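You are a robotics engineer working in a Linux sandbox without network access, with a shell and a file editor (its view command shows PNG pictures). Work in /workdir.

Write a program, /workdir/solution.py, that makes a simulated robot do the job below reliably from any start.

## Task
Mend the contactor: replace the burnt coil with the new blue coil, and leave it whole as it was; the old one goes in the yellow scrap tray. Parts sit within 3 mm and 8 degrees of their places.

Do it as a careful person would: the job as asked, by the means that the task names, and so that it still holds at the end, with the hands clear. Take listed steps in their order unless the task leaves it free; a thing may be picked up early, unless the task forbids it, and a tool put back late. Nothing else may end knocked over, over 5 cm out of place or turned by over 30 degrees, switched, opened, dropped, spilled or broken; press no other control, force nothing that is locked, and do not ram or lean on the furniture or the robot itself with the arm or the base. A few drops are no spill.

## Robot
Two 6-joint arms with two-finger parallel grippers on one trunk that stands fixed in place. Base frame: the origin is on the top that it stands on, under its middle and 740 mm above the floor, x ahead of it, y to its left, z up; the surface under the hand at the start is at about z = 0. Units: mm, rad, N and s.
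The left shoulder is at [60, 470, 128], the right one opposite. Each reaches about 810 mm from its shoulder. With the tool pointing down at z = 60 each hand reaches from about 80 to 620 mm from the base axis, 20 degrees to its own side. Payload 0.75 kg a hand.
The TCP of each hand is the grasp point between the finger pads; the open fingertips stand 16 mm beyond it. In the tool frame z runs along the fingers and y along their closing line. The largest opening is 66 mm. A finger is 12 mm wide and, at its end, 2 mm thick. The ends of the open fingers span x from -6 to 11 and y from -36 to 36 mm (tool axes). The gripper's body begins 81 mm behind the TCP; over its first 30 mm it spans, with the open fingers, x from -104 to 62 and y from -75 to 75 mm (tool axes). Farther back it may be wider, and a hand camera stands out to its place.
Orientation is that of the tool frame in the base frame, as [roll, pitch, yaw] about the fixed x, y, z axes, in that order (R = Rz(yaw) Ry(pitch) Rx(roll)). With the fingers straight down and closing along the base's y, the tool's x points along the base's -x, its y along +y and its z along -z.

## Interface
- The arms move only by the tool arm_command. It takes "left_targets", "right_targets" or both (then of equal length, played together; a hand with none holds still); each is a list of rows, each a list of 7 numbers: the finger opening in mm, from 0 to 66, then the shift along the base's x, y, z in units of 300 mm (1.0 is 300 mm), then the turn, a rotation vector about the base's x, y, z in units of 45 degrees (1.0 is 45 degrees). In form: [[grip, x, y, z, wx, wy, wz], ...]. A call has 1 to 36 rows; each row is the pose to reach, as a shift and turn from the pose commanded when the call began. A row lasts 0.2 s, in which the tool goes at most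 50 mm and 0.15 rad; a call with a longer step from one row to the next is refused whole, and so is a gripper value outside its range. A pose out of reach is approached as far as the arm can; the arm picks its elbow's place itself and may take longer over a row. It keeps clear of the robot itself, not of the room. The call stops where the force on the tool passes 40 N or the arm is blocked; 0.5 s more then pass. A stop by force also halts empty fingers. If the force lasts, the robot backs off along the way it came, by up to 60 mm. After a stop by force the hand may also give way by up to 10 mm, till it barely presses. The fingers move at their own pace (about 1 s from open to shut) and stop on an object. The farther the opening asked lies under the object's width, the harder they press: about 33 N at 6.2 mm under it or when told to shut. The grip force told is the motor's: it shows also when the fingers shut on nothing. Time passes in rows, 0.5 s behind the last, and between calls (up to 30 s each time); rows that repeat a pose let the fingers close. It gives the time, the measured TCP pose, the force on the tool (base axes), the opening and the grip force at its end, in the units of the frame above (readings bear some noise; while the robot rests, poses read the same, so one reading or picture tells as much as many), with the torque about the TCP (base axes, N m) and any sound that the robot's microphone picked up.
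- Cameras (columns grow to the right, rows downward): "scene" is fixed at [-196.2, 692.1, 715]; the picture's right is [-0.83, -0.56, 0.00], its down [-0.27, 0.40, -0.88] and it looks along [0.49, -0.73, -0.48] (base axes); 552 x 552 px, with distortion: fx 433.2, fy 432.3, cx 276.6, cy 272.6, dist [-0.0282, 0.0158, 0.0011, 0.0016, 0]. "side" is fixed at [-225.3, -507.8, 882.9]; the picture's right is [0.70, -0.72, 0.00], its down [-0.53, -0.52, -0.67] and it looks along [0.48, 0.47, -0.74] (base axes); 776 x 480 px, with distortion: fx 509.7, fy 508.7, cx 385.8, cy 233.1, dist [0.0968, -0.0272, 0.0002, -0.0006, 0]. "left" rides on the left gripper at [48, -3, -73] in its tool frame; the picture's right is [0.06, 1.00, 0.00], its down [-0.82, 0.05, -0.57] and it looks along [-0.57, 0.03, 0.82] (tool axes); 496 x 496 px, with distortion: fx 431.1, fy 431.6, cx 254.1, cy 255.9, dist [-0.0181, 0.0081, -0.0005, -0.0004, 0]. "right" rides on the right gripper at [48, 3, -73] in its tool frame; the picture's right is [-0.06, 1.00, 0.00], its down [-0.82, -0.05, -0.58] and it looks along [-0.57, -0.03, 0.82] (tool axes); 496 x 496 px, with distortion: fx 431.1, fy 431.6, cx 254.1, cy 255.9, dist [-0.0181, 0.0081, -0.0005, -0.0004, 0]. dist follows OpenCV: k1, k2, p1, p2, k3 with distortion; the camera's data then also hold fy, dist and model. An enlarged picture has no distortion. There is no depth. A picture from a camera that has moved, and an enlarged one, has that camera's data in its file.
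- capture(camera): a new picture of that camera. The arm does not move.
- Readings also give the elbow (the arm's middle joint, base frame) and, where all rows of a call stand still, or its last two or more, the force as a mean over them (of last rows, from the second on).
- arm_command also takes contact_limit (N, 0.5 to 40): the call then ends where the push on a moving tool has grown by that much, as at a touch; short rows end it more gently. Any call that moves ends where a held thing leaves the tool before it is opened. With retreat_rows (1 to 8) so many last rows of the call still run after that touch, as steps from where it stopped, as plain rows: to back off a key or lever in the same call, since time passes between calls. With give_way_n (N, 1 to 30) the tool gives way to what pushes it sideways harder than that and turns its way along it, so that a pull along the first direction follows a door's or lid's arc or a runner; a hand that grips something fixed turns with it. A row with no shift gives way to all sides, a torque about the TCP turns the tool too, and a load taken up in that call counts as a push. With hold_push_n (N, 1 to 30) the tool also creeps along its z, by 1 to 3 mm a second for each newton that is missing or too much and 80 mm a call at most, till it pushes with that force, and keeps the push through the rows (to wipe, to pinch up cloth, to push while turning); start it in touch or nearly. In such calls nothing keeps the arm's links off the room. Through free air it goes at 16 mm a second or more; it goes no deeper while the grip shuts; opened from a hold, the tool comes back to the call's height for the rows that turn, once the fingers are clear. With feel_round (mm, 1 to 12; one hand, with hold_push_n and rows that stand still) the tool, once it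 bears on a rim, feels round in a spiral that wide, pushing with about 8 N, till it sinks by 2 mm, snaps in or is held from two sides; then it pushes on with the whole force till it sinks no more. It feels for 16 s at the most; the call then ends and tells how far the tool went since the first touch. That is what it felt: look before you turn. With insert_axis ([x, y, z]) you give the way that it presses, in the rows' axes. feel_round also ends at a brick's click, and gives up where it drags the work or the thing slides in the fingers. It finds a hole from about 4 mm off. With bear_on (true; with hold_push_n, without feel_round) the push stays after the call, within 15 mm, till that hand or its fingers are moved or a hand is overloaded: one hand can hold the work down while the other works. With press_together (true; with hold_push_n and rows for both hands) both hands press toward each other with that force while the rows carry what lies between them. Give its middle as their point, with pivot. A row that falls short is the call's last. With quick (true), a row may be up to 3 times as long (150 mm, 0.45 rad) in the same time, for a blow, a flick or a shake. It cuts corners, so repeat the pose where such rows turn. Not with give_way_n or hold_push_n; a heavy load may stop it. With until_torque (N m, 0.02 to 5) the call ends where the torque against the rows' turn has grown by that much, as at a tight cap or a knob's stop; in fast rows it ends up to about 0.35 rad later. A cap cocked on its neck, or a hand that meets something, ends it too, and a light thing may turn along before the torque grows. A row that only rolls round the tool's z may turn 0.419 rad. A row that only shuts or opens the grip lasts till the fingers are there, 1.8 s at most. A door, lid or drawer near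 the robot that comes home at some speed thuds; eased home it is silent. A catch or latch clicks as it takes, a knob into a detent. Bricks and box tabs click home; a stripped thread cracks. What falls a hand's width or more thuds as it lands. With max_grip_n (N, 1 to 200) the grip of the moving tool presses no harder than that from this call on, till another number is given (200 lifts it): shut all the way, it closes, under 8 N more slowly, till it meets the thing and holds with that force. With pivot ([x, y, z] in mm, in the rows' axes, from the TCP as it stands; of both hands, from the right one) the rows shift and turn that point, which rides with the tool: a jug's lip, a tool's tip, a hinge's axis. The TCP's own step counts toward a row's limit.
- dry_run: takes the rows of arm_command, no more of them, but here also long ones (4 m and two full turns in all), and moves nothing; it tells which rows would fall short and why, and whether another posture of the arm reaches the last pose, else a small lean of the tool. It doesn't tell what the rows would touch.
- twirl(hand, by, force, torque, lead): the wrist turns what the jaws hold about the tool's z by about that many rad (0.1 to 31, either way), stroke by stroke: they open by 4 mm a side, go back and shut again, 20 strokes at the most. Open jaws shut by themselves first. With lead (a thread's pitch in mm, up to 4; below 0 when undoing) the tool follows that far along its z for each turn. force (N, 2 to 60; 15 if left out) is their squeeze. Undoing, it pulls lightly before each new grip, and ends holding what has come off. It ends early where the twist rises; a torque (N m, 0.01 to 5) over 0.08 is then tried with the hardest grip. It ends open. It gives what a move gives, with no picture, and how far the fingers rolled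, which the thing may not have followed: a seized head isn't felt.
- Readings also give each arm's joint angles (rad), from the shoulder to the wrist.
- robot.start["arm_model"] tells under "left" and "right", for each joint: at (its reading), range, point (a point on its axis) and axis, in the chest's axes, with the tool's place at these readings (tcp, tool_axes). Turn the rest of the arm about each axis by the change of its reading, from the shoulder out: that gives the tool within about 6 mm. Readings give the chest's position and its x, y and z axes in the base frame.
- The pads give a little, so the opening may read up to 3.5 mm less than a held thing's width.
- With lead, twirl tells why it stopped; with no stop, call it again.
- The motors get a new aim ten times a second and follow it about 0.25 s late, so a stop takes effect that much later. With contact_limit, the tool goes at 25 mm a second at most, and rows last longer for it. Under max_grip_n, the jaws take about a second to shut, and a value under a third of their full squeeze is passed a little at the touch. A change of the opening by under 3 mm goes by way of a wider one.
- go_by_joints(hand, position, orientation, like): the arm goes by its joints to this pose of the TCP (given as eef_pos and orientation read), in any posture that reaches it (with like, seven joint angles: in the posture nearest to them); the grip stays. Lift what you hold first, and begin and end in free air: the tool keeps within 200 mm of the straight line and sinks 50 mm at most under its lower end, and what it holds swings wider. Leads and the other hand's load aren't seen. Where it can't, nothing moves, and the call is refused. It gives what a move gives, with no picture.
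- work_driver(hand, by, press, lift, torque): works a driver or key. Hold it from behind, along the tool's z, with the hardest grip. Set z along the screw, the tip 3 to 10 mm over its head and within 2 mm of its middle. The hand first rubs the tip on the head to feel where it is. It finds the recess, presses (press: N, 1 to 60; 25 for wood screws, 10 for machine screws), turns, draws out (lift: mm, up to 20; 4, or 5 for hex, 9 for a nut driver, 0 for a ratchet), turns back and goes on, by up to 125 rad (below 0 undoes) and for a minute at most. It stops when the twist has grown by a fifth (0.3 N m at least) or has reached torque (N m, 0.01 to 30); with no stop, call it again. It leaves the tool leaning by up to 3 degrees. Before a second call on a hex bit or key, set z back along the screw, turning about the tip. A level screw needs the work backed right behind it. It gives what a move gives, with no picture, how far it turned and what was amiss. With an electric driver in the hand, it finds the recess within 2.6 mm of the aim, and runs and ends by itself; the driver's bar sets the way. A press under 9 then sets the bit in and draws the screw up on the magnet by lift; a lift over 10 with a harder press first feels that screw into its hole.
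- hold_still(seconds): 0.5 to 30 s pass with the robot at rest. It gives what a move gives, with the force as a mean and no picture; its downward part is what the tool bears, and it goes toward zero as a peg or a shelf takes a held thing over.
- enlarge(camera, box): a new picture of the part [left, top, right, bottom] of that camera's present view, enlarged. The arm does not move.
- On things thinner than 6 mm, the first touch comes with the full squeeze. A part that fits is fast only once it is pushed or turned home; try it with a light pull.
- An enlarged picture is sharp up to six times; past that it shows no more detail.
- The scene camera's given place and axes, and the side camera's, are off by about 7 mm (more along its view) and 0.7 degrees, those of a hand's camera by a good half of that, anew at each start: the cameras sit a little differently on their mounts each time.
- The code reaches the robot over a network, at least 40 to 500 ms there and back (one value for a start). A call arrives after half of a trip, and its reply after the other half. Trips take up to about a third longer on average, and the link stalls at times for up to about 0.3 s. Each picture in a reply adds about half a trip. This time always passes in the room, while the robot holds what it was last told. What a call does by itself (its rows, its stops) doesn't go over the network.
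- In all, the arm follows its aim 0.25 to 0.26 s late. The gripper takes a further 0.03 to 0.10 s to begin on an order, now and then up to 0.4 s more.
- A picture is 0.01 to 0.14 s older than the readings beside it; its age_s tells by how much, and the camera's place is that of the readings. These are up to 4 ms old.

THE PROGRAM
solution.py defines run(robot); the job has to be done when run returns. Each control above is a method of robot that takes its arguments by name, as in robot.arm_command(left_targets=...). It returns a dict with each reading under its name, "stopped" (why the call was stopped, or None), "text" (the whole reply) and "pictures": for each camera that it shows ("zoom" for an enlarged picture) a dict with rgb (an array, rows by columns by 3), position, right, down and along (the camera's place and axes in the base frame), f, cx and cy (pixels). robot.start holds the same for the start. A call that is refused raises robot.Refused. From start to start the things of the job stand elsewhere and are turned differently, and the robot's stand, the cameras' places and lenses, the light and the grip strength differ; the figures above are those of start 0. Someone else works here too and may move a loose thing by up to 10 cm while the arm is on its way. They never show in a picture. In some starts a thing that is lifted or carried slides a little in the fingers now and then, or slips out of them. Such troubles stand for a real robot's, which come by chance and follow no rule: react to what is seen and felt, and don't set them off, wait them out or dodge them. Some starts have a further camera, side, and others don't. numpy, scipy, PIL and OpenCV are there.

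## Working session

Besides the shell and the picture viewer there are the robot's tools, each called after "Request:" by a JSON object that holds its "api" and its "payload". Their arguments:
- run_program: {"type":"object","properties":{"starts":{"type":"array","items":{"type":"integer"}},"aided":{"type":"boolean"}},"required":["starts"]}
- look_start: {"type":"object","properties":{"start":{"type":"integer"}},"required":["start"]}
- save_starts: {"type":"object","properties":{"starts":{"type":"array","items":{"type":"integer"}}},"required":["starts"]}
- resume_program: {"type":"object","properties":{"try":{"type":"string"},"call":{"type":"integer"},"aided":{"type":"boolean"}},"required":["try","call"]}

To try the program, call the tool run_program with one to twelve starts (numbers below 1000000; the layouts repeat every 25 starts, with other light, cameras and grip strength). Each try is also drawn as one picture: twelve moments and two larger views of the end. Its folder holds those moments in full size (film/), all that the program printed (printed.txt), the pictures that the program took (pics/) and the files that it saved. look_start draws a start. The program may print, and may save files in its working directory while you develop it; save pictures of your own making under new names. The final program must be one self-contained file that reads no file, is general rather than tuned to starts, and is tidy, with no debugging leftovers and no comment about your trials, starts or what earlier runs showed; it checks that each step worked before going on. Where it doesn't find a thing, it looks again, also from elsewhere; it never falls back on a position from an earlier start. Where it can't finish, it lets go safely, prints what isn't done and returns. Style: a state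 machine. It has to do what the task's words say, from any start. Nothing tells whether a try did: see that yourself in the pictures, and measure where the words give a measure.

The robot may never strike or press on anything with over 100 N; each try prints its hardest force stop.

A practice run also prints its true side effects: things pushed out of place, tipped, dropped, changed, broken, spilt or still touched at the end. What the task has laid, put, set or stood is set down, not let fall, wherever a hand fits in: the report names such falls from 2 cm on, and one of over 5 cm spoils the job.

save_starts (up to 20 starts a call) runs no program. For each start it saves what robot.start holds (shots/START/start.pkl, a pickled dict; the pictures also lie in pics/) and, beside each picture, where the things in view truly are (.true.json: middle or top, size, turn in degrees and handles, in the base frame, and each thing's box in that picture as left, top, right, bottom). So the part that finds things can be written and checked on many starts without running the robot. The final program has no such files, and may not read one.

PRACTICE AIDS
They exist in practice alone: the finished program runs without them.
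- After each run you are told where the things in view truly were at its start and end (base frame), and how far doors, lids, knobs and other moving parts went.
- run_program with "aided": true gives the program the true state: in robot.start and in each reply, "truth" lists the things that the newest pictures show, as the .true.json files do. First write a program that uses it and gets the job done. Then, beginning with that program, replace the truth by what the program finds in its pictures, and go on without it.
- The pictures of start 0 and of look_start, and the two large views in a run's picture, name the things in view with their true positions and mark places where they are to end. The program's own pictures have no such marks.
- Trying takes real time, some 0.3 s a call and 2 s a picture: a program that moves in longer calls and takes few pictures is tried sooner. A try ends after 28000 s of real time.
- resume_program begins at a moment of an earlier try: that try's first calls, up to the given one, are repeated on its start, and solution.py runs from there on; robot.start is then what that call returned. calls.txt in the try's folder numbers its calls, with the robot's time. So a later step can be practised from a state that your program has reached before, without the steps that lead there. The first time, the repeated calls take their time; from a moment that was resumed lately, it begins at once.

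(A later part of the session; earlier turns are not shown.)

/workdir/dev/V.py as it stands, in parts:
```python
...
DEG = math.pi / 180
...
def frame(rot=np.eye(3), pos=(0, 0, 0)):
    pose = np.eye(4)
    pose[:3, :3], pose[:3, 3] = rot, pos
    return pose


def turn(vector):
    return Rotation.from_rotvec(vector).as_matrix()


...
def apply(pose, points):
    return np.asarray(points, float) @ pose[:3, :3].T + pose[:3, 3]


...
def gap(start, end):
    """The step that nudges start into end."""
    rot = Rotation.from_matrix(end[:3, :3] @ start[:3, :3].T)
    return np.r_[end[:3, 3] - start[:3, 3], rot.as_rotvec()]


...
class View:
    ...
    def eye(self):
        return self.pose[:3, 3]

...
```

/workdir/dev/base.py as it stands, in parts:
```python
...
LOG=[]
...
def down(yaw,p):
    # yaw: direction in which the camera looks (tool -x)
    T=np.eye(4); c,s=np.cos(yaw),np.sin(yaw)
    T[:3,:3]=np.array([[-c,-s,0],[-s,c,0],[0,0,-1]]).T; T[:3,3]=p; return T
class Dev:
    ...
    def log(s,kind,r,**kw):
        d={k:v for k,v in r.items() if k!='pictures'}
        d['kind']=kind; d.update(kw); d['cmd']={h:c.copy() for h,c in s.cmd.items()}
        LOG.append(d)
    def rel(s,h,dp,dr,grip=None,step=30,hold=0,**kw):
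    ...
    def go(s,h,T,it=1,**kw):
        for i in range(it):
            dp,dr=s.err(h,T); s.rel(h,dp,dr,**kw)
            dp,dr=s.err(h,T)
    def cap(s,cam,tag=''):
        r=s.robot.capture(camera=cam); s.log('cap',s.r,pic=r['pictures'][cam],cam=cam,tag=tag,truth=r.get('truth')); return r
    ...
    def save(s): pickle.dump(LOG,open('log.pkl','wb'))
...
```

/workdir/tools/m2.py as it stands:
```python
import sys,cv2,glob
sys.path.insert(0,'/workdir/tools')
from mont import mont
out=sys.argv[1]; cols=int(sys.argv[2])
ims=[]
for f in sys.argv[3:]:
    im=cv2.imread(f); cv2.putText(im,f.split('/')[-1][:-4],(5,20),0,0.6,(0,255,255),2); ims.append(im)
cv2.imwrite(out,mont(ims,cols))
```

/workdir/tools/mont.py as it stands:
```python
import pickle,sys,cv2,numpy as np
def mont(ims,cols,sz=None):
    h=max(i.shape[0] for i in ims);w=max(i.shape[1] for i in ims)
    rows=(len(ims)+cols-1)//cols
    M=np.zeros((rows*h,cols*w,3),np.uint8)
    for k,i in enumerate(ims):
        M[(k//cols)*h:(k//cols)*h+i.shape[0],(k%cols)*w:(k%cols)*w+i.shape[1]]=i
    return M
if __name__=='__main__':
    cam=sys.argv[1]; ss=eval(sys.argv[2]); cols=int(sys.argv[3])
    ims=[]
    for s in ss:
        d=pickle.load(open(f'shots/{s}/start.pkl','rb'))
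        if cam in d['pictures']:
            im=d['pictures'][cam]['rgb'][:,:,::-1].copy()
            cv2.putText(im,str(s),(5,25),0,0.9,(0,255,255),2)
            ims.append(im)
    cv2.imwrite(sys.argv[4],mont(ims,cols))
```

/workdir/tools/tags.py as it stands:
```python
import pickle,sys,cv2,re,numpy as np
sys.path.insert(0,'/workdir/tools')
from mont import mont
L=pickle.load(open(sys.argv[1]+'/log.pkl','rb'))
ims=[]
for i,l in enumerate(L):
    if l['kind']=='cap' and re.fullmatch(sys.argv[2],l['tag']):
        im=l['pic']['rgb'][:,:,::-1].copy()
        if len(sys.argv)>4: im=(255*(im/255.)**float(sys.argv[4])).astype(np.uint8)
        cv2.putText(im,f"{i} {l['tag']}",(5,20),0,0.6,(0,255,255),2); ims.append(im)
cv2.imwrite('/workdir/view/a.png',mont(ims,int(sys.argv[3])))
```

View /workdir/view/a.png

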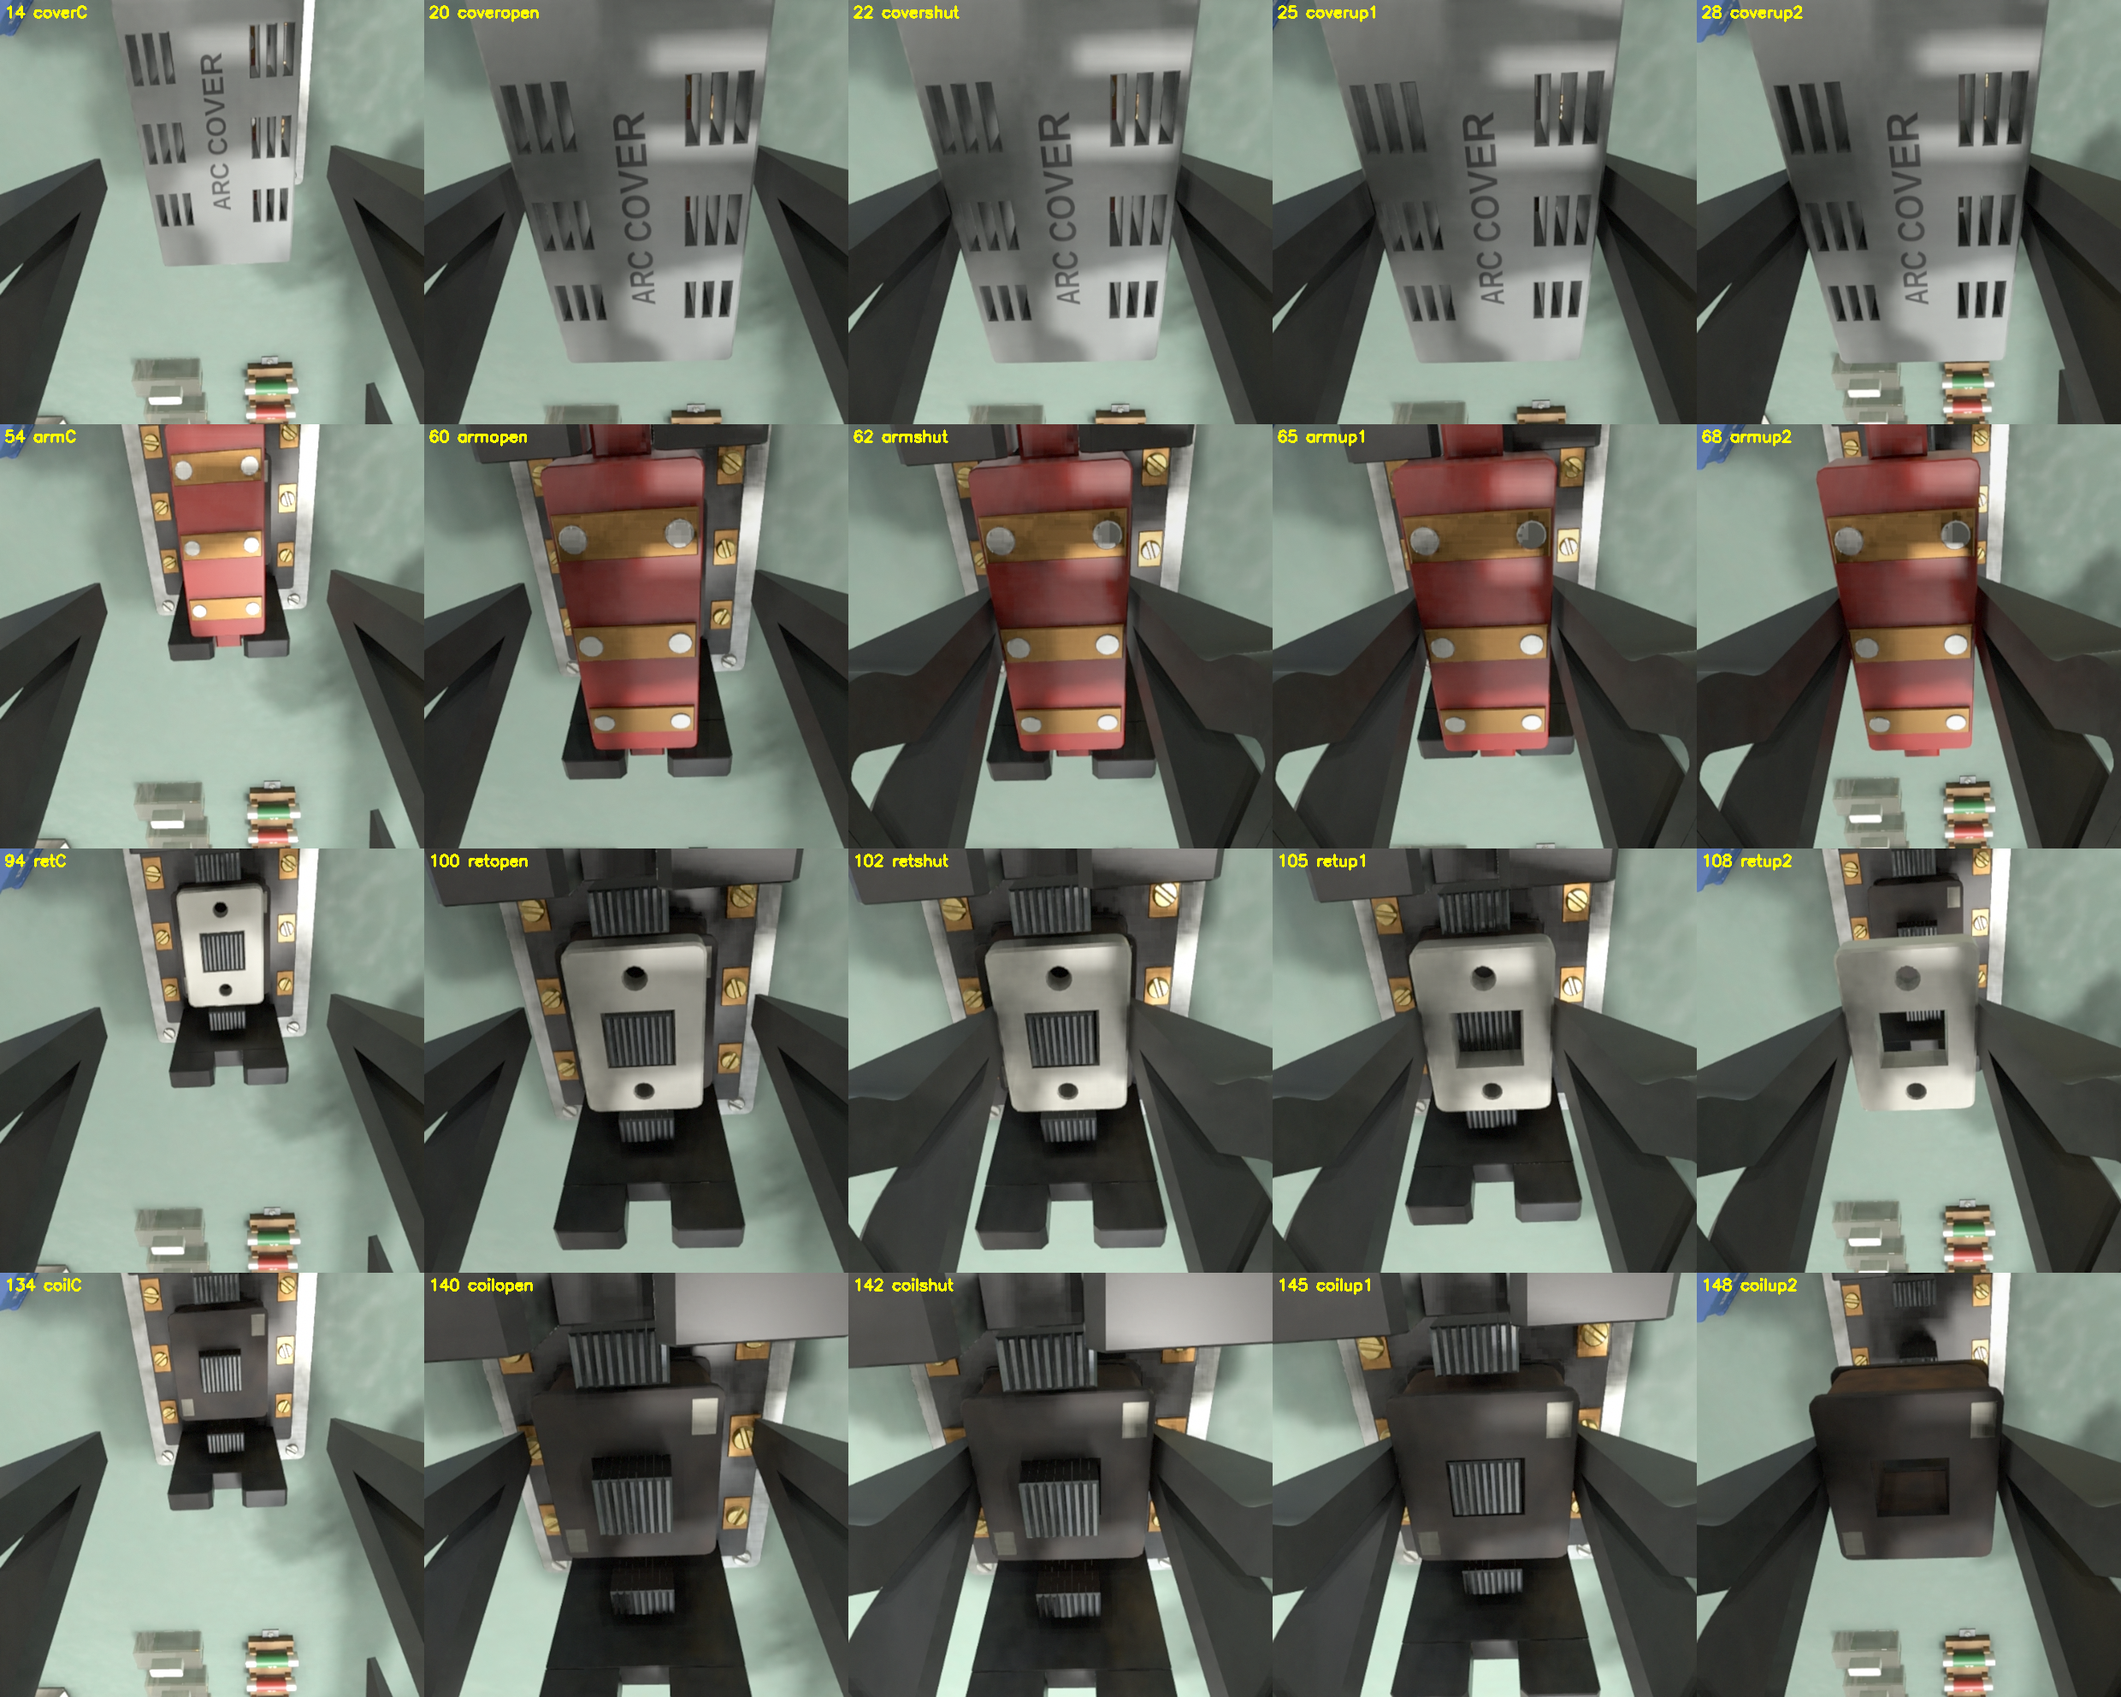

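View /workdir/start0/pics/000_scene.png

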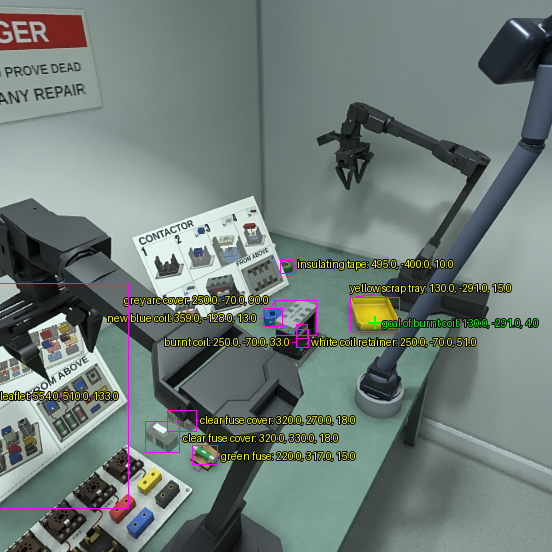

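View /workdir/start0/pics/000_side.png

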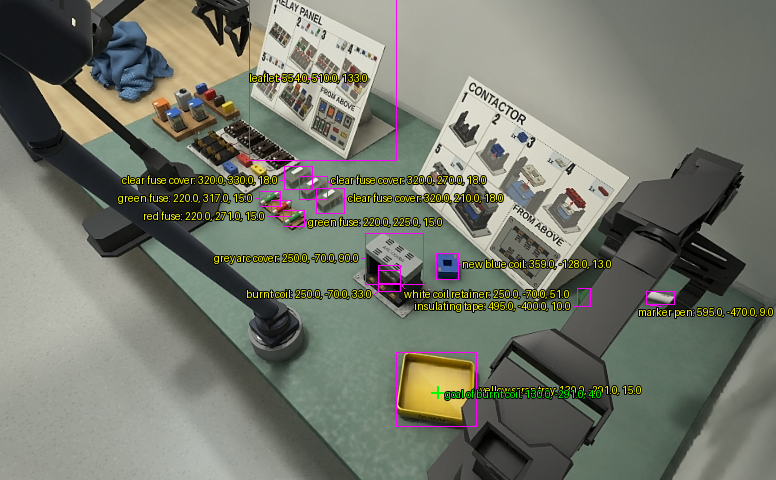

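```bash
cd /workdir && cat > tools/kin2.py <<'EOF'
import sys,pickle; sys.path[:0]=['/workdir/dev','/workdir/tools']
from V import *
np.set_printoptions(precision=2,suppress=True,linewidth=200)
D=pickle.load(open('dev/kin.pkl','rb'))
am=D[14][0]['am']; print(am)
def chain(am,q):
    T=np.eye(4); P=[];A=[]
    for j,qq in zip(am['joints'],q):
        p=apply(T,j['point']); a=T[:3,:3]@np.array(j['axis'],float); P.append(p+[0,0,128]);A.append(a)
        T=frame(turn(a*(qq-j['at'])),p)@frame(pos=-p)@T
    return np.array(P),np.array(A),apply(T,am['tcp'])+[0,0,128]
for s in D:
  for h in ('right','left'):
    S=[d for d in D[s] if d['h']==h and d['sup']>.75]
    J=[];y=[]
    for d in S:
        P,A,t=chain(d['am'],d['q']); k=[0,1,3,4,5,6]
        j=np.r_[np.cross(A,d['read'][:3,3]-P).T,A.T][:,k]; J.append(j); y.append(gap(d['read'],d['true']))
    Wt=np.r_[1,1,1,[200]*3]
    A_=np.vstack([j*Wt[:,None] for j in J]); b=np.concatenate([v*Wt for v in y])
    x=np.linalg.lstsq(A_,b,rcond=None)[0]; r=((b-A_@x).reshape(-1,6)/Wt)*np.r_[1,1,1,[1/DEG]*3]
    print(s,h,len(S),x/DEG,'mean',r.mean(0),'std',r.std(0),'raw',(np.array(y)*np.r_[1,1,1,[1/DEG]*3]).std(0))
print(t,d['read'][:3,3])
EOF
python tools/kin2.py; python - <<'EOF'
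import pickle,json,glob,numpy as np
for s in range(25):
    d=pickle.load(open(f'/workdir/shots/{s}/start.pkl','rb')); T={}
    for f in glob.glob(f'/workdir/shots/{s}/pics/*.true.json'):
        j=json.load(open(f))
        for t in (j if isinstance(j,list) else j.get('things',j.get('truth'))):
            c=t.get('centre',t.get('middle'))
            if 'leaflet' in t['name'] and c[1]>250: continue
            T[t['name']]=(round(c[0]),round(c[1]),round(t.get('yaw',0)))
    print(s,T.get('grey arc cover',[0,0])[1],'coil',T.get('new blue coil'),'tray',T.get('yellow scrap tray'),'leaf',[v for k,v in T.items() if 'leaflet' in k],'R',np.round(d['right_eef_pos']).astype(int),'L',np.round(d['left_eef_pos']).astype(int))
EOF
```

```text
{'at': [0.42115, 0.0569, 0.0, 1.42332, 0.00105, 1.67726, 0.41591], 'range': [[-3.05433, 3.05433], [-1.81514, 1.22173], [0.0, 0.0], [0.03491, 3.10669], [-3.05433, 3.05433], [-1.8326, 2.19911], [-3.05433, 3.05433]], 'point': [[60.0, -470.0, -48.0], [60.0, -470.0, 0.0], [60.0, -470.0, 0.0], [129.8, -438.7, 296.2], [311.6, -357.3, 314.3], [402.5, -316.6, 323.3], [400.9, -317.2, 218.6]], 'axis': [[0.0, 0.0, 1.0], [-0.4088, 0.9126, 0.0], [0.0, 0.0, 0.0], [-0.4088, 0.9126, 0.0], [0.9089, 0.4071, 0.0905], [-0.4089, 0.9126, 0.001], [-0.0148, -0.0055, -0.9999]], 'slides': [False, False, False, False, False, False, False], 'tcp': [399.6, -317.7, 123.6], 'tool_axes': [[-0.9999, -0.0044, 0.014], [-0.0045, 1.0, -0.0054], [-0.014, -0.0055, -0.9999]]}Traceback (most recent call last):
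  File "/workdir/tools/kin2.py", line 17, in <module>
    P,A,t=chain(d['am'],d['q']); k=[0,1,3,4,5,6]
          ~~~~~^^^^^^^^^^^^^^^^
  File "/workdir/tools/kin2.py", line 8, in chain
    for j,qq in zip(am['joints'],q):
                    ~~^^^^^^^^^^
KeyError: 'joints'
Traceback (most recent call last):
  File "<stdin>", line 9, in <module>
TypeError: 'NoneType' object is not subscriptable
```

```bash
cd /workdir && python - <<'EOF'
import re
s=open('tools/kin2.py').read()
s=s.replace("for j,qq in zip(am['joints'],q):","for j,qq in zip([dict(point=p,axis=a,at=t) for p,a,t in zip(am['point'],am['axis'],am['at'])],q):").replace("; print(am)","")
open('tools/kin2.py','w').write(s)
EOF
python tools/kin2.py; cat tools/summ.py; head -c 600 shots/0/pics/*scene*.true.json
```

```text
14 right 20 [ 0.35  0.64 -0.39 -2.03  0.37  0.42] mean [ 0.05  0.08  0.01  0.01 -0.    0.  ] std [0.68 0.55 0.46 0.11 0.18 0.05] raw [0.86 0.48 0.64 0.16 0.29 0.15]
14 left 3 [-0.09 -0.94  1.5   2.26 -2.73  7.08] mean [-0.    0.01  0.02 -0.01  0.   -0.  ] std [0.23 0.24 0.71 0.08 0.09 0.04] raw [0.33 0.39 0.61 0.1  0.12 0.15]
20 right 20 [-0.13  0.72 -0.69 -0.7   1.14 -1.44] mean [0.04 0.06 0.01 0.   0.   0.  ] std [0.51 0.43 0.38 0.11 0.08 0.06] raw [0.7  0.36 0.41 0.16 0.17 0.09]
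20 left 4 [ 0.57 -0.84  1.27  0.49 -2.91  1.42] mean [ 0.02 -0.04 -0.01 -0.03  0.02 -0.  ] std [0.09 0.35 2.21 0.46 0.15 0.07] raw [0.4  0.73 2.01 0.46 0.21 0.14]
7 right 20 [ 0.1   0.3  -0.19 -0.69  0.31  0.57] mean [ 0.02  0.06  0.    0.01  0.   -0.  ] std [0.58 0.36 0.65 0.13 0.17 0.07] raw [0.65 0.34 0.71 0.13 0.22 0.1 ]
7 left 4 [-1.01  1.31 -1.74 -0.2   3.41 -2.47] mean [ 0.12 -0.16  0.11 -0.01  0.05 -0.04] std [0.73 1.03 0.63 0.16 0.32 0.04] raw [1.19 0.78 1.05 0.11 0.28 0.22]
1 right 20 [ 0.34 -0.01  0.29  0.05 -0.79  3.28] mean [ 0.    0.04 -0.    0.01 -0.02 -0.01] std [0.52 0.52 0.55 0.18 0.18 0.08] raw [0.43 0.58 0.53 0.24 0.28 0.08]
1 left 3 [-1.63  0.71 -1.65  0.81  4.39 -5.99] mean [ 0.25 -0.51  0.31  0.1   0.1  -0.04] std [0.68 1.24 0.87 0.12 0.26 0.1 ] raw [1.16 0.46 1.44 0.16 0.31 0.14]
[249.23  10.54 162.54] [249.5  10.4 162. ]
import json,pickle,sys
import numpy as np
for s in range(25):
    T=json.load(open(f'shots/{s}/pics/000_scene.true.json'))['things']
    d=pickle.load(open(f'shots/{s}/start.pkl','rb'))
    print('==',s,'L',d['left_eef_pos'],'R',d['right_eef_pos'],'chest',d['chest position'],list(d['pictures']), 'scene',d['pictures']['scene']['position'], 'side',d['pictures']['side']['position'] if 'side' in d['pictures'] else None)
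    for t in T:
        if any(k in t['name'] for k in ['coil','arc','yellow scrap','carrier','contact','leaflet','armature']):
            print('    ',t['name'],t.get('centre'),t['size'],t['yaw'],t.get('tilt'))
    print('     others',sorted(set(t['name'] for t in T)))
{"time_s": 0.0, "things": [{"name": "new blue coil", "centre": [359.0, -128.0, 13.0], "size": [50.0, 44.0, 26.0], "yaw": 43.0, "tilt": 0, "foot_top_z": [0.0, 26.0], "box": [263, 308, 282, 326]}, {"name": "white coil retainer", "centre": [250.0, -70.0, 51.0], "size": [52.0, 36.0, 9.0], "yaw": -90.0, "tilt": 0, "foot_top_z": [46.0, 55.0], "box": [296, 324, 307, 338]}, {"name": "grey arc cover", "centre": [250.0, -70.0, 90.0], "size": [112.0, 54.0, 24.0], "yaw": -90.0, "tilt": 0, "foot_top_z": [78.0, 102.0], "box": [275, 300, 316, 335]}, {"name": "burnt coil", "centre": [250.0, -70.0, 33.0], "siz
```

```bash
cd /workdir && python - <<'EOF'
import pickle,json,glob,numpy as np
for s in range(25):
    d=pickle.load(open(f'/workdir/shots/{s}/start.pkl','rb')); T={}
    for f in glob.glob(f'/workdir/shots/{s}/pics/*.true.json'):
        for t in json.load(open(f))['things']:
            c=t.get('centre')
            if c is None or 'leaflet' in t['name'] and c[1]>250: continue
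            T[t['name']]=(round(c[0]),round(c[1]),round(t.get('yaw',0)))
    lf=[v for k,v in T.items() if 'leaflet' in k]; c=T.get('new blue coil'); cl=None
    if lf and c:
        a=np.radians(lf[0][2]+90); cl=round((lf[0][0]-c[0])*np.cos(a)+(lf[0][1]-c[1])*np.sin(a)-96)
    print(s,T.get('grey arc cover',[0,0])[1],'coil',c,'tray',T.get('yellow scrap tray'),'leaf',lf,cl,'R',np.round(d['right_eef_pos']).astype(int),'L',np.round(d['left_eef_pos']).astype(int),'side' in d['pictures'])
EOF
python tools/m2.py view/a.png 3 runs/006_start0/film/0[2-7]*.png
```

```text
0 -70 coil (359, -128, 43) tray (130, -291, -55) leaf [] None R [ 301 -470  321] L [301 470 325] True
1 -70 coil (109, 4, -176) tray (200, -255, -92) leaf [(516, -31, -82)] 302 R [ 302 -290  330] L [287  23 250] True
2 -70 coil (236, 95, -149) tray (202, -289, -69) leaf [(476, -80, -94)] 156 R [ 427 -392  252] L [348  58 250] True
3 -70 coil (120, -16, 7) tray (163, -217, -113) leaf [] None R [ 338 -390  315] L [397 469 310] True
4 -70 coil (125, 43, -72) tray (318, -303, -84) leaf [(547, -41, -81)] 308 R [ 291 -301  351] L [286  34 250] True
5 -70 coil (311, 90, 43) tray (136, -283, -114) leaf [(491, -106, -89)] 81 R [ 352 -352  305] L [288  14 250] True
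6 -70 coil (310, 51, -157) tray (133, -291, -101) leaf [(553, -68, -94)] 155 R [ 313 -278  318] L [286  40 251] True
7 -20 coil (223, 127, -9) tray (126, -187, -89) leaf [(561, -37, -101)] 267 R [ 308 -173  300] L [343  80 250] True
8 -70 coil (113, -33, 64) tray (329, -310, -56) leaf [] None R [ 305 -357  328] L [301 470 322] True
9 -70 coil (62, 114, -61) tray (189, -265, -95) leaf [] None R [ 356 -351  273] L [396 470 268] True
10 -70 coil (244, 84, 85) tray (192, -307, -118) leaf [(497, -72, -91)] 160 R [ 384 -407  288] L [288  21 250] True
11 -70 coil (130, -123, 72) tray (310, -315, -89) leaf [(553, -11, -104)] 287 R [ 354 -324  300] L [397 470 296] True
12 -20 coil (358, -85, 78) tray (204, -217, -90) leaf [(523, -55, -84)] 71 R [ 363 -288  252] L [287  30 250] True
13 -70 coil (101, -61, 16) tray (267, -281, -124) leaf [(536, -116, -87)] 336 R [ 300 -291  341] L [288  18 250] True
14 -70 coil (283, 56, -98) tray (186, -313, -56) leaf [(502, -63, -75)] 85 R [ 400 -318  252] L [396 471 245] True
15 -70 coil (152, 4, -86) tray (267, -311, -102) leaf [(546, -47, -91)] 299 R [ 291 -301  332] L [300 470 325] True
16 -120 coil (148, -111, 143) tray (145, -253, -123) leaf [] None R [ 247 -378  369] L [301 470 324] True
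17 -20 coil (120, 114, 95) tray (186, -230, -56) leaf [(522, -37, -87)] 298 R [ 316 -157  251] L [332 119 251] True
18 -70 coil (238, 76, -6) tray (246, -267, -69) leaf [(519, -54, -76)] 145 R [ 308 -282  252] L [288  15 250] True
19 -70 coil (322, 28, -26) tray (265, -266, -85) leaf [(522, -33, -96)] 109 R [ 329 -257  252] L [396 470 247] True
20 -120 coil (113, -79, 61) tray (298, -316, -67) leaf [] None R [ 329 -457  280] L [396 470 275] True
21 -70 coil (233, 137, 46) tray (220, -257, -104) leaf [(482, 39, -95)] 161 R [ 349 -230  252] L [283  58 292] True
22 -70 coil (207, 131, -137) tray (223, -230, -77) leaf [(446, -109, -92)] 151 R [ 296 -192  282] L [287  28 250] True
23 -70 coil (75, 68, -67) tray (214, -290, -63) leaf [(439, -54, -88)] 264 R [ 293 -298  313] L [285  40 250] True
24 -70 coil (275, 62, -173) tray (276, -241, -78) leaf [(533, 16, -74)] 139 R [ 301 -291  313] L [348  57 250] True
```

View /workdir/view/a.png

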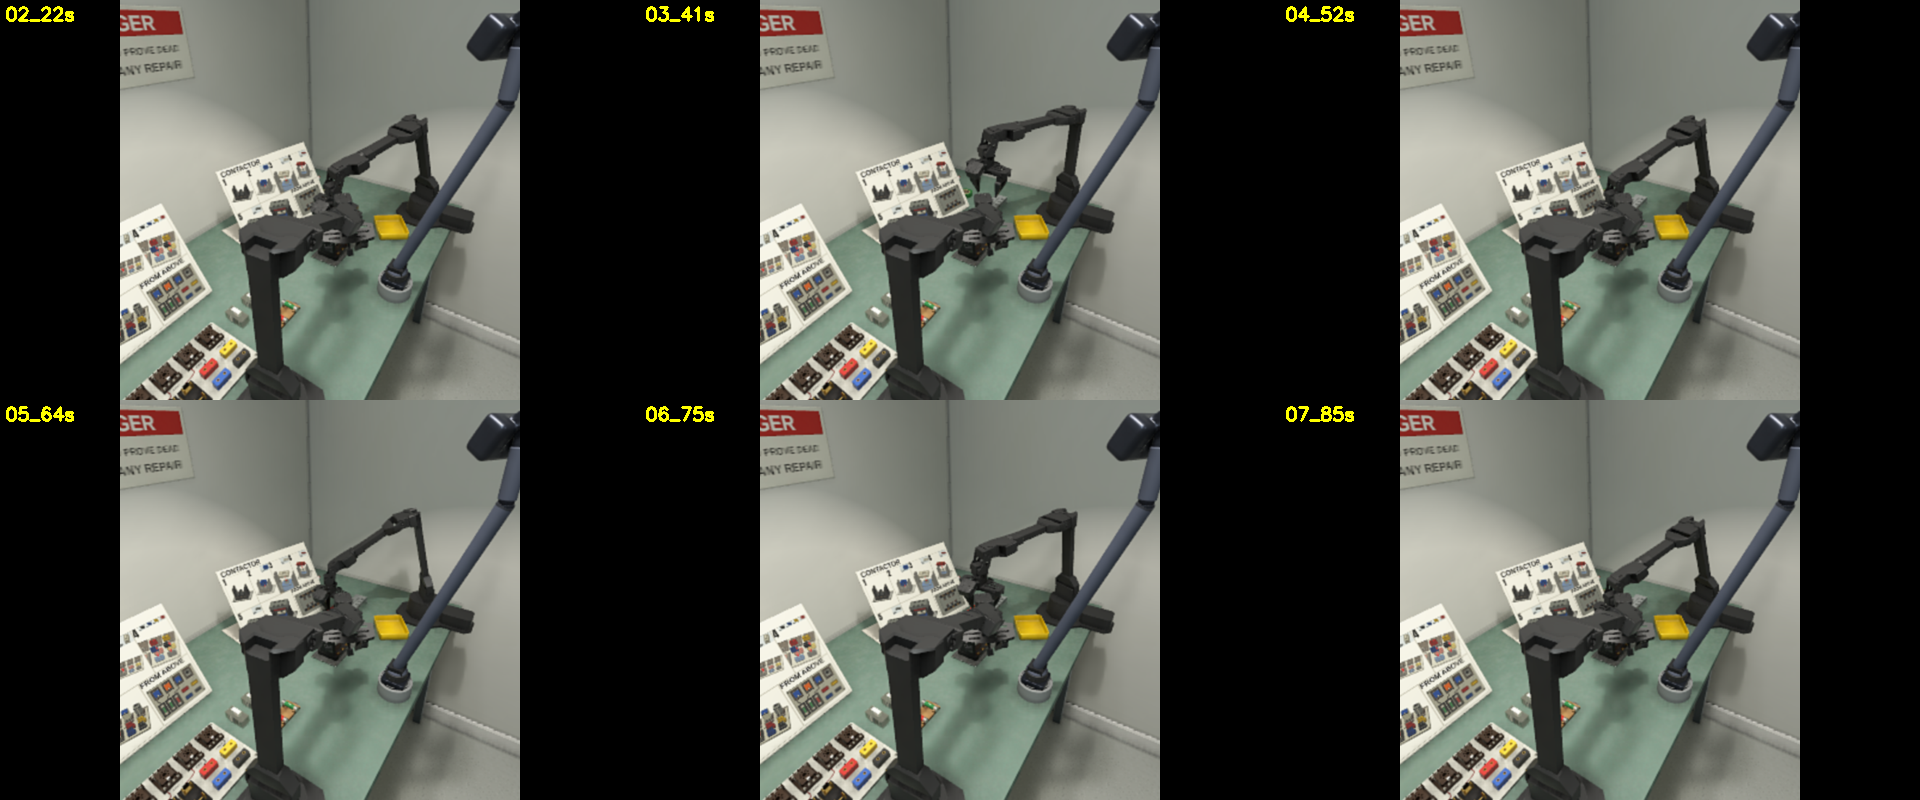

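```bash
cd /workdir && cat > dev/e4.py <<'EOF'
def jac(am,q,tcp):
    T=np.eye(4); P=[];A=[]
    for p,a,t,qq in zip(am['point'],am['axis'],am['at'],q):
        p=T[:3,:3]@np.array(p,float)+T[:3,3]; a=T[:3,:3]@np.array(a,float); P.append(p+[0,0,128]);A.append(a)
        R=Rot.from_rotvec(a*(qq-t)).as_matrix(); S=np.eye(4); S[:3,:3]=R; S[:3,3]=p-R@p; T=S@T
    P,A=np.array(P),np.array(A)
    return np.r_[np.cross(A,tcp-P).T,A.T][:,[0,1,3,4,5,6]]
def run(robot):
    d=Dev(robot); h='right'; Y=np.pi/2
    C=[t for t in robot.start['truth'] if t['name']=='grey arc cover'][0]['centre']; LOG.append(dict(C=C,kind='x'))
    d.go('left',down(0,[280,430,280]))
    d.go(h,down(Y,[C[0],C[1]-100,250])); d.go(h,down(Y,[C[0],C[1]-70,170]),it=2)
    J=jac(robot.start['arm_model'][h],d.r[h+'_joint angles'],np.array(d.r[h+'_eef_pos']))
    amp=np.array([1,1,-1,2,2,2.])*0.003; k=0
    for sg,n in ((1,6),(-1,12),(1,12),(-1,6)):
        for i in range(n):
            e=J@(amp*sg); d.rel(h,e[:3],e[3:]); k+=sg; LOG[-1]['k']=k*amp
            if k%2==0: d.cap(h,'k')
    print(d.r['text'])
    for rep in range(6):
        e=J@(amp*[0,0,0,0,0,0]); rows=[]
        off=np.random.default_rng(rep).normal(size=6)*0.004; 
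        for a in (5,5,-4,-4,3.2,3.2,-2.4,-2.4,1.6,1.6,-.8,-.8,0):
            e=J@(amp*a+off); rows.append([66.]+[float(v) for v in np.r_[e[:3]/300,e[3:]/(np.pi/4)]])
        d.r=robot.arm_command(right_targets=rows); d.log('dither',d.r,off=off); d.cap(h,'d')
    d.save()
EOF
cat dev/base.py dev/e4.py > solution.py; python tools/tags.py runs/006_start0 '(cover|coil)(shutL|up2L)' 2 0.6
```

```text
(no output)
```

Request:
{"api": "run_program", "payload": {"starts": [14,20,7], "aided": true}}

```text
start 14: the program ran to its end; ended at 79 s after 70 calls; force stops 0; side effects: none; picture: runs/008_start14/film.png
truly, at the start (base frame, mm): new blue coil middle [283.0, 56.0, 13.0], turned -98.0 degrees; white coil retainer middle [250.0, -70.0, 51.0], turned -90.0 degrees; grey arc cover middle [250.0, -70.0, 90.0], turned -90.0 degrees; burnt coil middle [250.0, -70.0, 33.0], turned -90.0 degrees; scrap tray top [186.0, -313.0, 4.0], turned -56.0 degrees; leaflet middle [554.0, 510.0, 133.0], turned -90.0 degrees; insulating tape middle [495.0, -400.0, 10.0], turned 90.0 degrees; clear fuse cover middle [320.0, 330.0, 18.0], turned -90.0 degrees; clear fuse cover middle [320.0, 270.0, 18.0], turned -90.0 degrees; leaflet middle [502.0, -63.0, 133.0], turned -75.0 degrees; yellow scrap tray middle [186.0, -313.0, 15.0], turned -56.0 degrees; green fuse middle [220.0, 317.0, 15.0], turned -90.0 degrees; marker pen middle [595.0, -470.0, 9.0], turned 115.0 degrees; red fuse middle [220.0, 271.0, 15.0], turned -90.0 degrees; clear fuse cover middle [320.0, 210.0, 18.0], turned -90.0 degrees; green fuse middle [220.0, 225.0, 15.0], turned -90.0 degrees
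truly, at the end (base frame, mm): new blue coil middle [283.0, 56.0, 13.0], turned -98.0 degrees; white coil retainer middle [250.0, -70.0, 51.0], turned -90.0 degrees; red armature middle [250.0, -70.0, 72.0], turned -90.0 degrees; grey arc cover middle [250.0, -70.0, 90.0], turned -90.0 degrees; burnt coil middle [250.0, -70.0, 33.0], turned -90.0 degrees; scrap tray top [186.0, -313.0, 4.0], turned -56.0 degrees; yellow scrap tray middle [186.0, -313.0, 15.0], turned -56.0 degrees; leaflet middle [502.0, -63.0, 133.0], turned -75.0 degrees; clear fuse cover middle [320.0, 330.0, 18.0], turned -90.0 degrees; green fuse middle [220.0, 317.0, 15.0], turned -90.0 degrees; clear fuse cover middle [320.0, 270.0, 18.0], turned -90.0 degrees; red fuse middle [220.0, 271.0, 15.0], turned -90.0 degrees; green fuse middle [220.0, 225.0, 15.0], turned -90.0 degrees; clear fuse cover middle [320.0, 210.0, 18.0], turned -90.0 degrees; leaflet middle [554.0, 510.0, 133.0], turned -90.0 degrees; insulating tape middle [495.0, -400.0, 10.0], turned 90.0 degrees
t: 54.6
left_eef_pos: [278.0, 431.3, 282.3]
left_orientation: [3.142, 0.005, 3.138]
left_ft_force: [0.0, -0.1, -0.2]
left_moment: [0.01, 0.0, 0.0]
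left_opening: 66.0
left_grip_force: 0.2
left_joint angles: [0.178, -0.44, 0.0, 1.819, -0.002, 1.759, 0.173]
left_elbow: [-15.9, 484.7, 425.1]
right_eef_pos: [245.9, -138.5, 161.2]
right_orientation: [3.133, -0.014, -1.569]
right_ft_force: [3.2, 4.0, 1.1]
right_moment: [-0.04, 0.1, 0.02]
right_opening: 66.1
right_grip_force: 0.0
right_joint angles: [1.059, 0.101, 0.0, 1.67, 0.0, 1.388, -0.515]
right_elbow: [103.0, -391.2, 420.9]
right joints allow a turn about the tool's z of: [3.491, -2.443]
chest position: [-0.0, -0.1, 128.1]
chest axes: [[1.0, 0.0, 0.0], [0.0, 1.0, 0.0], [0.0, 0.0, 1.0]]

start 20: the program ran to its end; ended at 65 s after 70 calls; force stops 0; side effects: none; picture: runs/008_start20/film.png
truly, at the start (base frame, mm): new blue coil middle [113.0, -79.0, 13.0], turned 61.0 degrees; white coil retainer middle [250.0, -120.0, 51.0], turned -90.0 degrees; red armature middle [250.0, -120.0, 72.0], turned -90.0 degrees; grey arc cover middle [250.0, -120.0, 90.0], turned -90.0 degrees; burnt coil middle [250.0, -120.0, 33.0], turned -90.0 degrees; scrap tray top [298.0, -316.0, 4.0], turned -67.0 degrees; leaflet middle [554.0, 460.0, 133.0], turned -90.0 degrees; yellow scrap tray middle [298.0, -316.0, 15.0], turned -67.0 degrees; insulating tape middle [495.0, -450.0, 10.0], turned 90.0 degrees; clear fuse cover middle [320.0, 280.0, 18.0], turned -90.0 degrees; clear fuse cover middle [320.0, 220.0, 18.0], turned -90.0 degrees; green fuse middle [220.0, 267.0, 15.0], turned -90.0 degrees; marker pen middle [595.0, -520.0, 9.0], turned 115.0 degrees; red fuse middle [220.0, 221.0, 15.0], turned -90.0 degrees; clear fuse cover middle [320.0, 160.0, 18.0], turned -90.0 degrees; green fuse middle [220.0, 175.0, 15.0], turned -90.0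 degrees
truly, at the end (base frame, mm): new blue coil middle [113.0, -79.0, 13.0], turned 61.0 degrees; white coil retainer middle [250.0, -120.0, 51.0], turned -90.0 degrees; red armature middle [250.0, -120.0, 72.0], turned -90.0 degrees; grey arc cover middle [250.0, -120.0, 90.0], turned -90.0 degrees; burnt coil middle [250.0, -120.0, 33.0], turned -90.0 degrees; scrap tray top [298.0, -316.0, 4.0], turned -67.0 degrees; yellow scrap tray middle [298.0, -316.0, 15.0], turned -67.0 degrees; clear fuse cover middle [320.0, 280.0, 18.0], turned -90.0 degrees; green fuse middle [220.0, 267.0, 15.0], turned -90.0 degrees; leaflet middle [527.0, -38.0, 133.0], turned -84.0 degrees; leaflet middle [554.0, 460.0, 133.0], turned -90.0 degrees; clear fuse cover middle [320.0, 220.0, 18.0], turned -90.0 degrees; red fuse middle [220.0, 221.0, 15.0], turned -90.0 degrees; green fuse middle [220.0, 175.0, 15.0], turned -90.0 degrees; clear fuse cover middle [320.0, 160.0, 18.0], turned -90.0 degrees; insulating tape middle [495.0, -450.0, 10.0], turned 90.0 degrees
t: 43.1
left_eef_pos: [282.2, 430.3, 279.3]
left_orientation: [3.138, 0.003, -3.141]
left_ft_force: [1.2, 0.1, 1.1]
left_moment: [0.02, 0.01, 0.01]
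left_opening: 66.1
left_grip_force: 0.1
left_joint angles: [0.18, -0.426, 0.0, 1.819, -0.003, 1.747, 0.18]
left_elbow: [-10.1, 480.3, 427.0]
right_eef_pos: [249.7, -188.8, 164.9]
right_orientation: [3.131, -0.014, -1.571]
right_ft_force: [1.4, 3.1, 1.0]
right_moment: [-0.07, 0.08, -0.01]
right_opening: 66.2
right_grip_force: 0.0
right_joint angles: [0.977, -0.033, 0.0, 1.824, 0.0, 1.368, -0.595]
right_elbow: [88.7, -428.0, 428.9]
right joints allow a turn about the tool's z of: [3.665, -2.443]
chest position: [0.1, 0.1, 127.9]
chest axes: [[1.0, 0.0, 0.0], [0.0, 1.0, 0.0], [0.0, 0.0, 1.0]]

start 7: the program ran to its end; ended at 88 s after 70 calls; force stops 0; side effects: none; picture: runs/008_start7/film.png
truly, at the start (base frame, mm): new blue coil middle [223.0, 127.0, 13.0], turned -9.0 degrees; white coil retainer middle [250.0, -20.0, 51.0], turned -90.0 degrees; grey arc cover middle [250.0, -20.0, 90.0], turned -90.0 degrees; burnt coil middle [250.0, -20.0, 33.0], turned -90.0 degrees; scrap tray top [126.0, -187.0, 4.0], turned -89.0 degrees; clear fuse cover middle [320.0, 260.0, 18.0], turned -90.0 degrees; leaflet middle [561.0, -37.0, 133.0], turned -101.0 degrees; green fuse middle [220.0, 275.0, 15.0], turned -90.0 degrees; clear fuse cover middle [320.0, 320.0, 18.0], turned -90.0 degrees; yellow scrap tray middle [126.0, -187.0, 15.0], turned -89.0 degrees; red fuse middle [220.0, 321.0, 15.0], turned -90.0 degrees; clear fuse cover middle [320.0, 380.0, 18.0], turned -90.0 degrees; green fuse middle [220.0, 367.0, 15.0], turned -90.0 degrees; insulating tape middle [495.0, -350.0, 10.0], turned 90.0 degrees
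truly, at the end (base frame, mm): new blue coil middle [223.0, 127.0, 13.0], turned -9.0 degrees; white coil retainer middle [250.0, -20.0, 51.0], turned -90.0 degrees; red armature middle [250.0, -20.0, 72.0], turned -90.0 degrees; grey arc cover middle [250.0, -20.0, 90.0], turned -90.0 degrees; burnt coil middle [250.0, -20.0, 33.0], turned -90.0 degrees; scrap tray top [126.0, -187.0, 4.0], turned -89.0 degrees; yellow scrap tray middle [126.0, -187.0, 15.0], turned -89.0 degrees; clear fuse cover middle [320.0, 380.0, 18.0], turned -90.0 degrees; green fuse middle [220.0, 367.0, 15.0], turned -90.0 degrees; clear fuse cover middle [320.0, 320.0, 18.0], turned -90.0 degrees; red fuse middle [220.0, 321.0, 15.0], turned -90.0 degrees; green fuse middle [220.0, 275.0, 15.0], turned -90.0 degrees; leaflet middle [561.0, -37.0, 133.0], turned -101.0 degrees; clear fuse cover middle [320.0, 260.0, 18.0], turned -90.0 degrees; leaflet middle [554.0, 560.0, 133.0], turned -90.0 degrees; insulating tape middle [495.0, -350.0, 10.0], turned 90.0 degrees
t: 62.4
left_eef_pos: [281.1, 432.6, 287.5]
left_orientation: [-3.126, 0.002, -3.141]
left_ft_force: [0.5, 0.8, -0.7]
left_moment: [0.05, 0.01, 0.03]
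left_opening: 66.2
left_grip_force: 0.1
left_joint angles: [0.155, -0.428, 0.0, 1.792, 0.016, 1.773, 0.157]
left_elbow: [-7.4, 478.7, 426.9]
right_eef_pos: [246.8, -88.9, 162.6]
right_orientation: [3.135, -0.022, -1.571]
right_ft_force: [2.0, 2.8, 0.1]
right_moment: [-0.08, 0.07, -0.03]
right_opening: 65.7
right_grip_force: 0.1
right_joint angles: [1.117, 0.251, 0.0, 1.459, -0.005, 1.456, -0.454]
right_elbow: [119.6, -351.4, 404.8]
right joints allow a turn about the tool's z of: [3.491, -2.443]
chest position: [0.1, 0.1, 128.1]
chest axes: [[1.0, 0.0, 0.0], [0.0, 1.0, 0.0], [0.0, 0.0, 1.0]]
```

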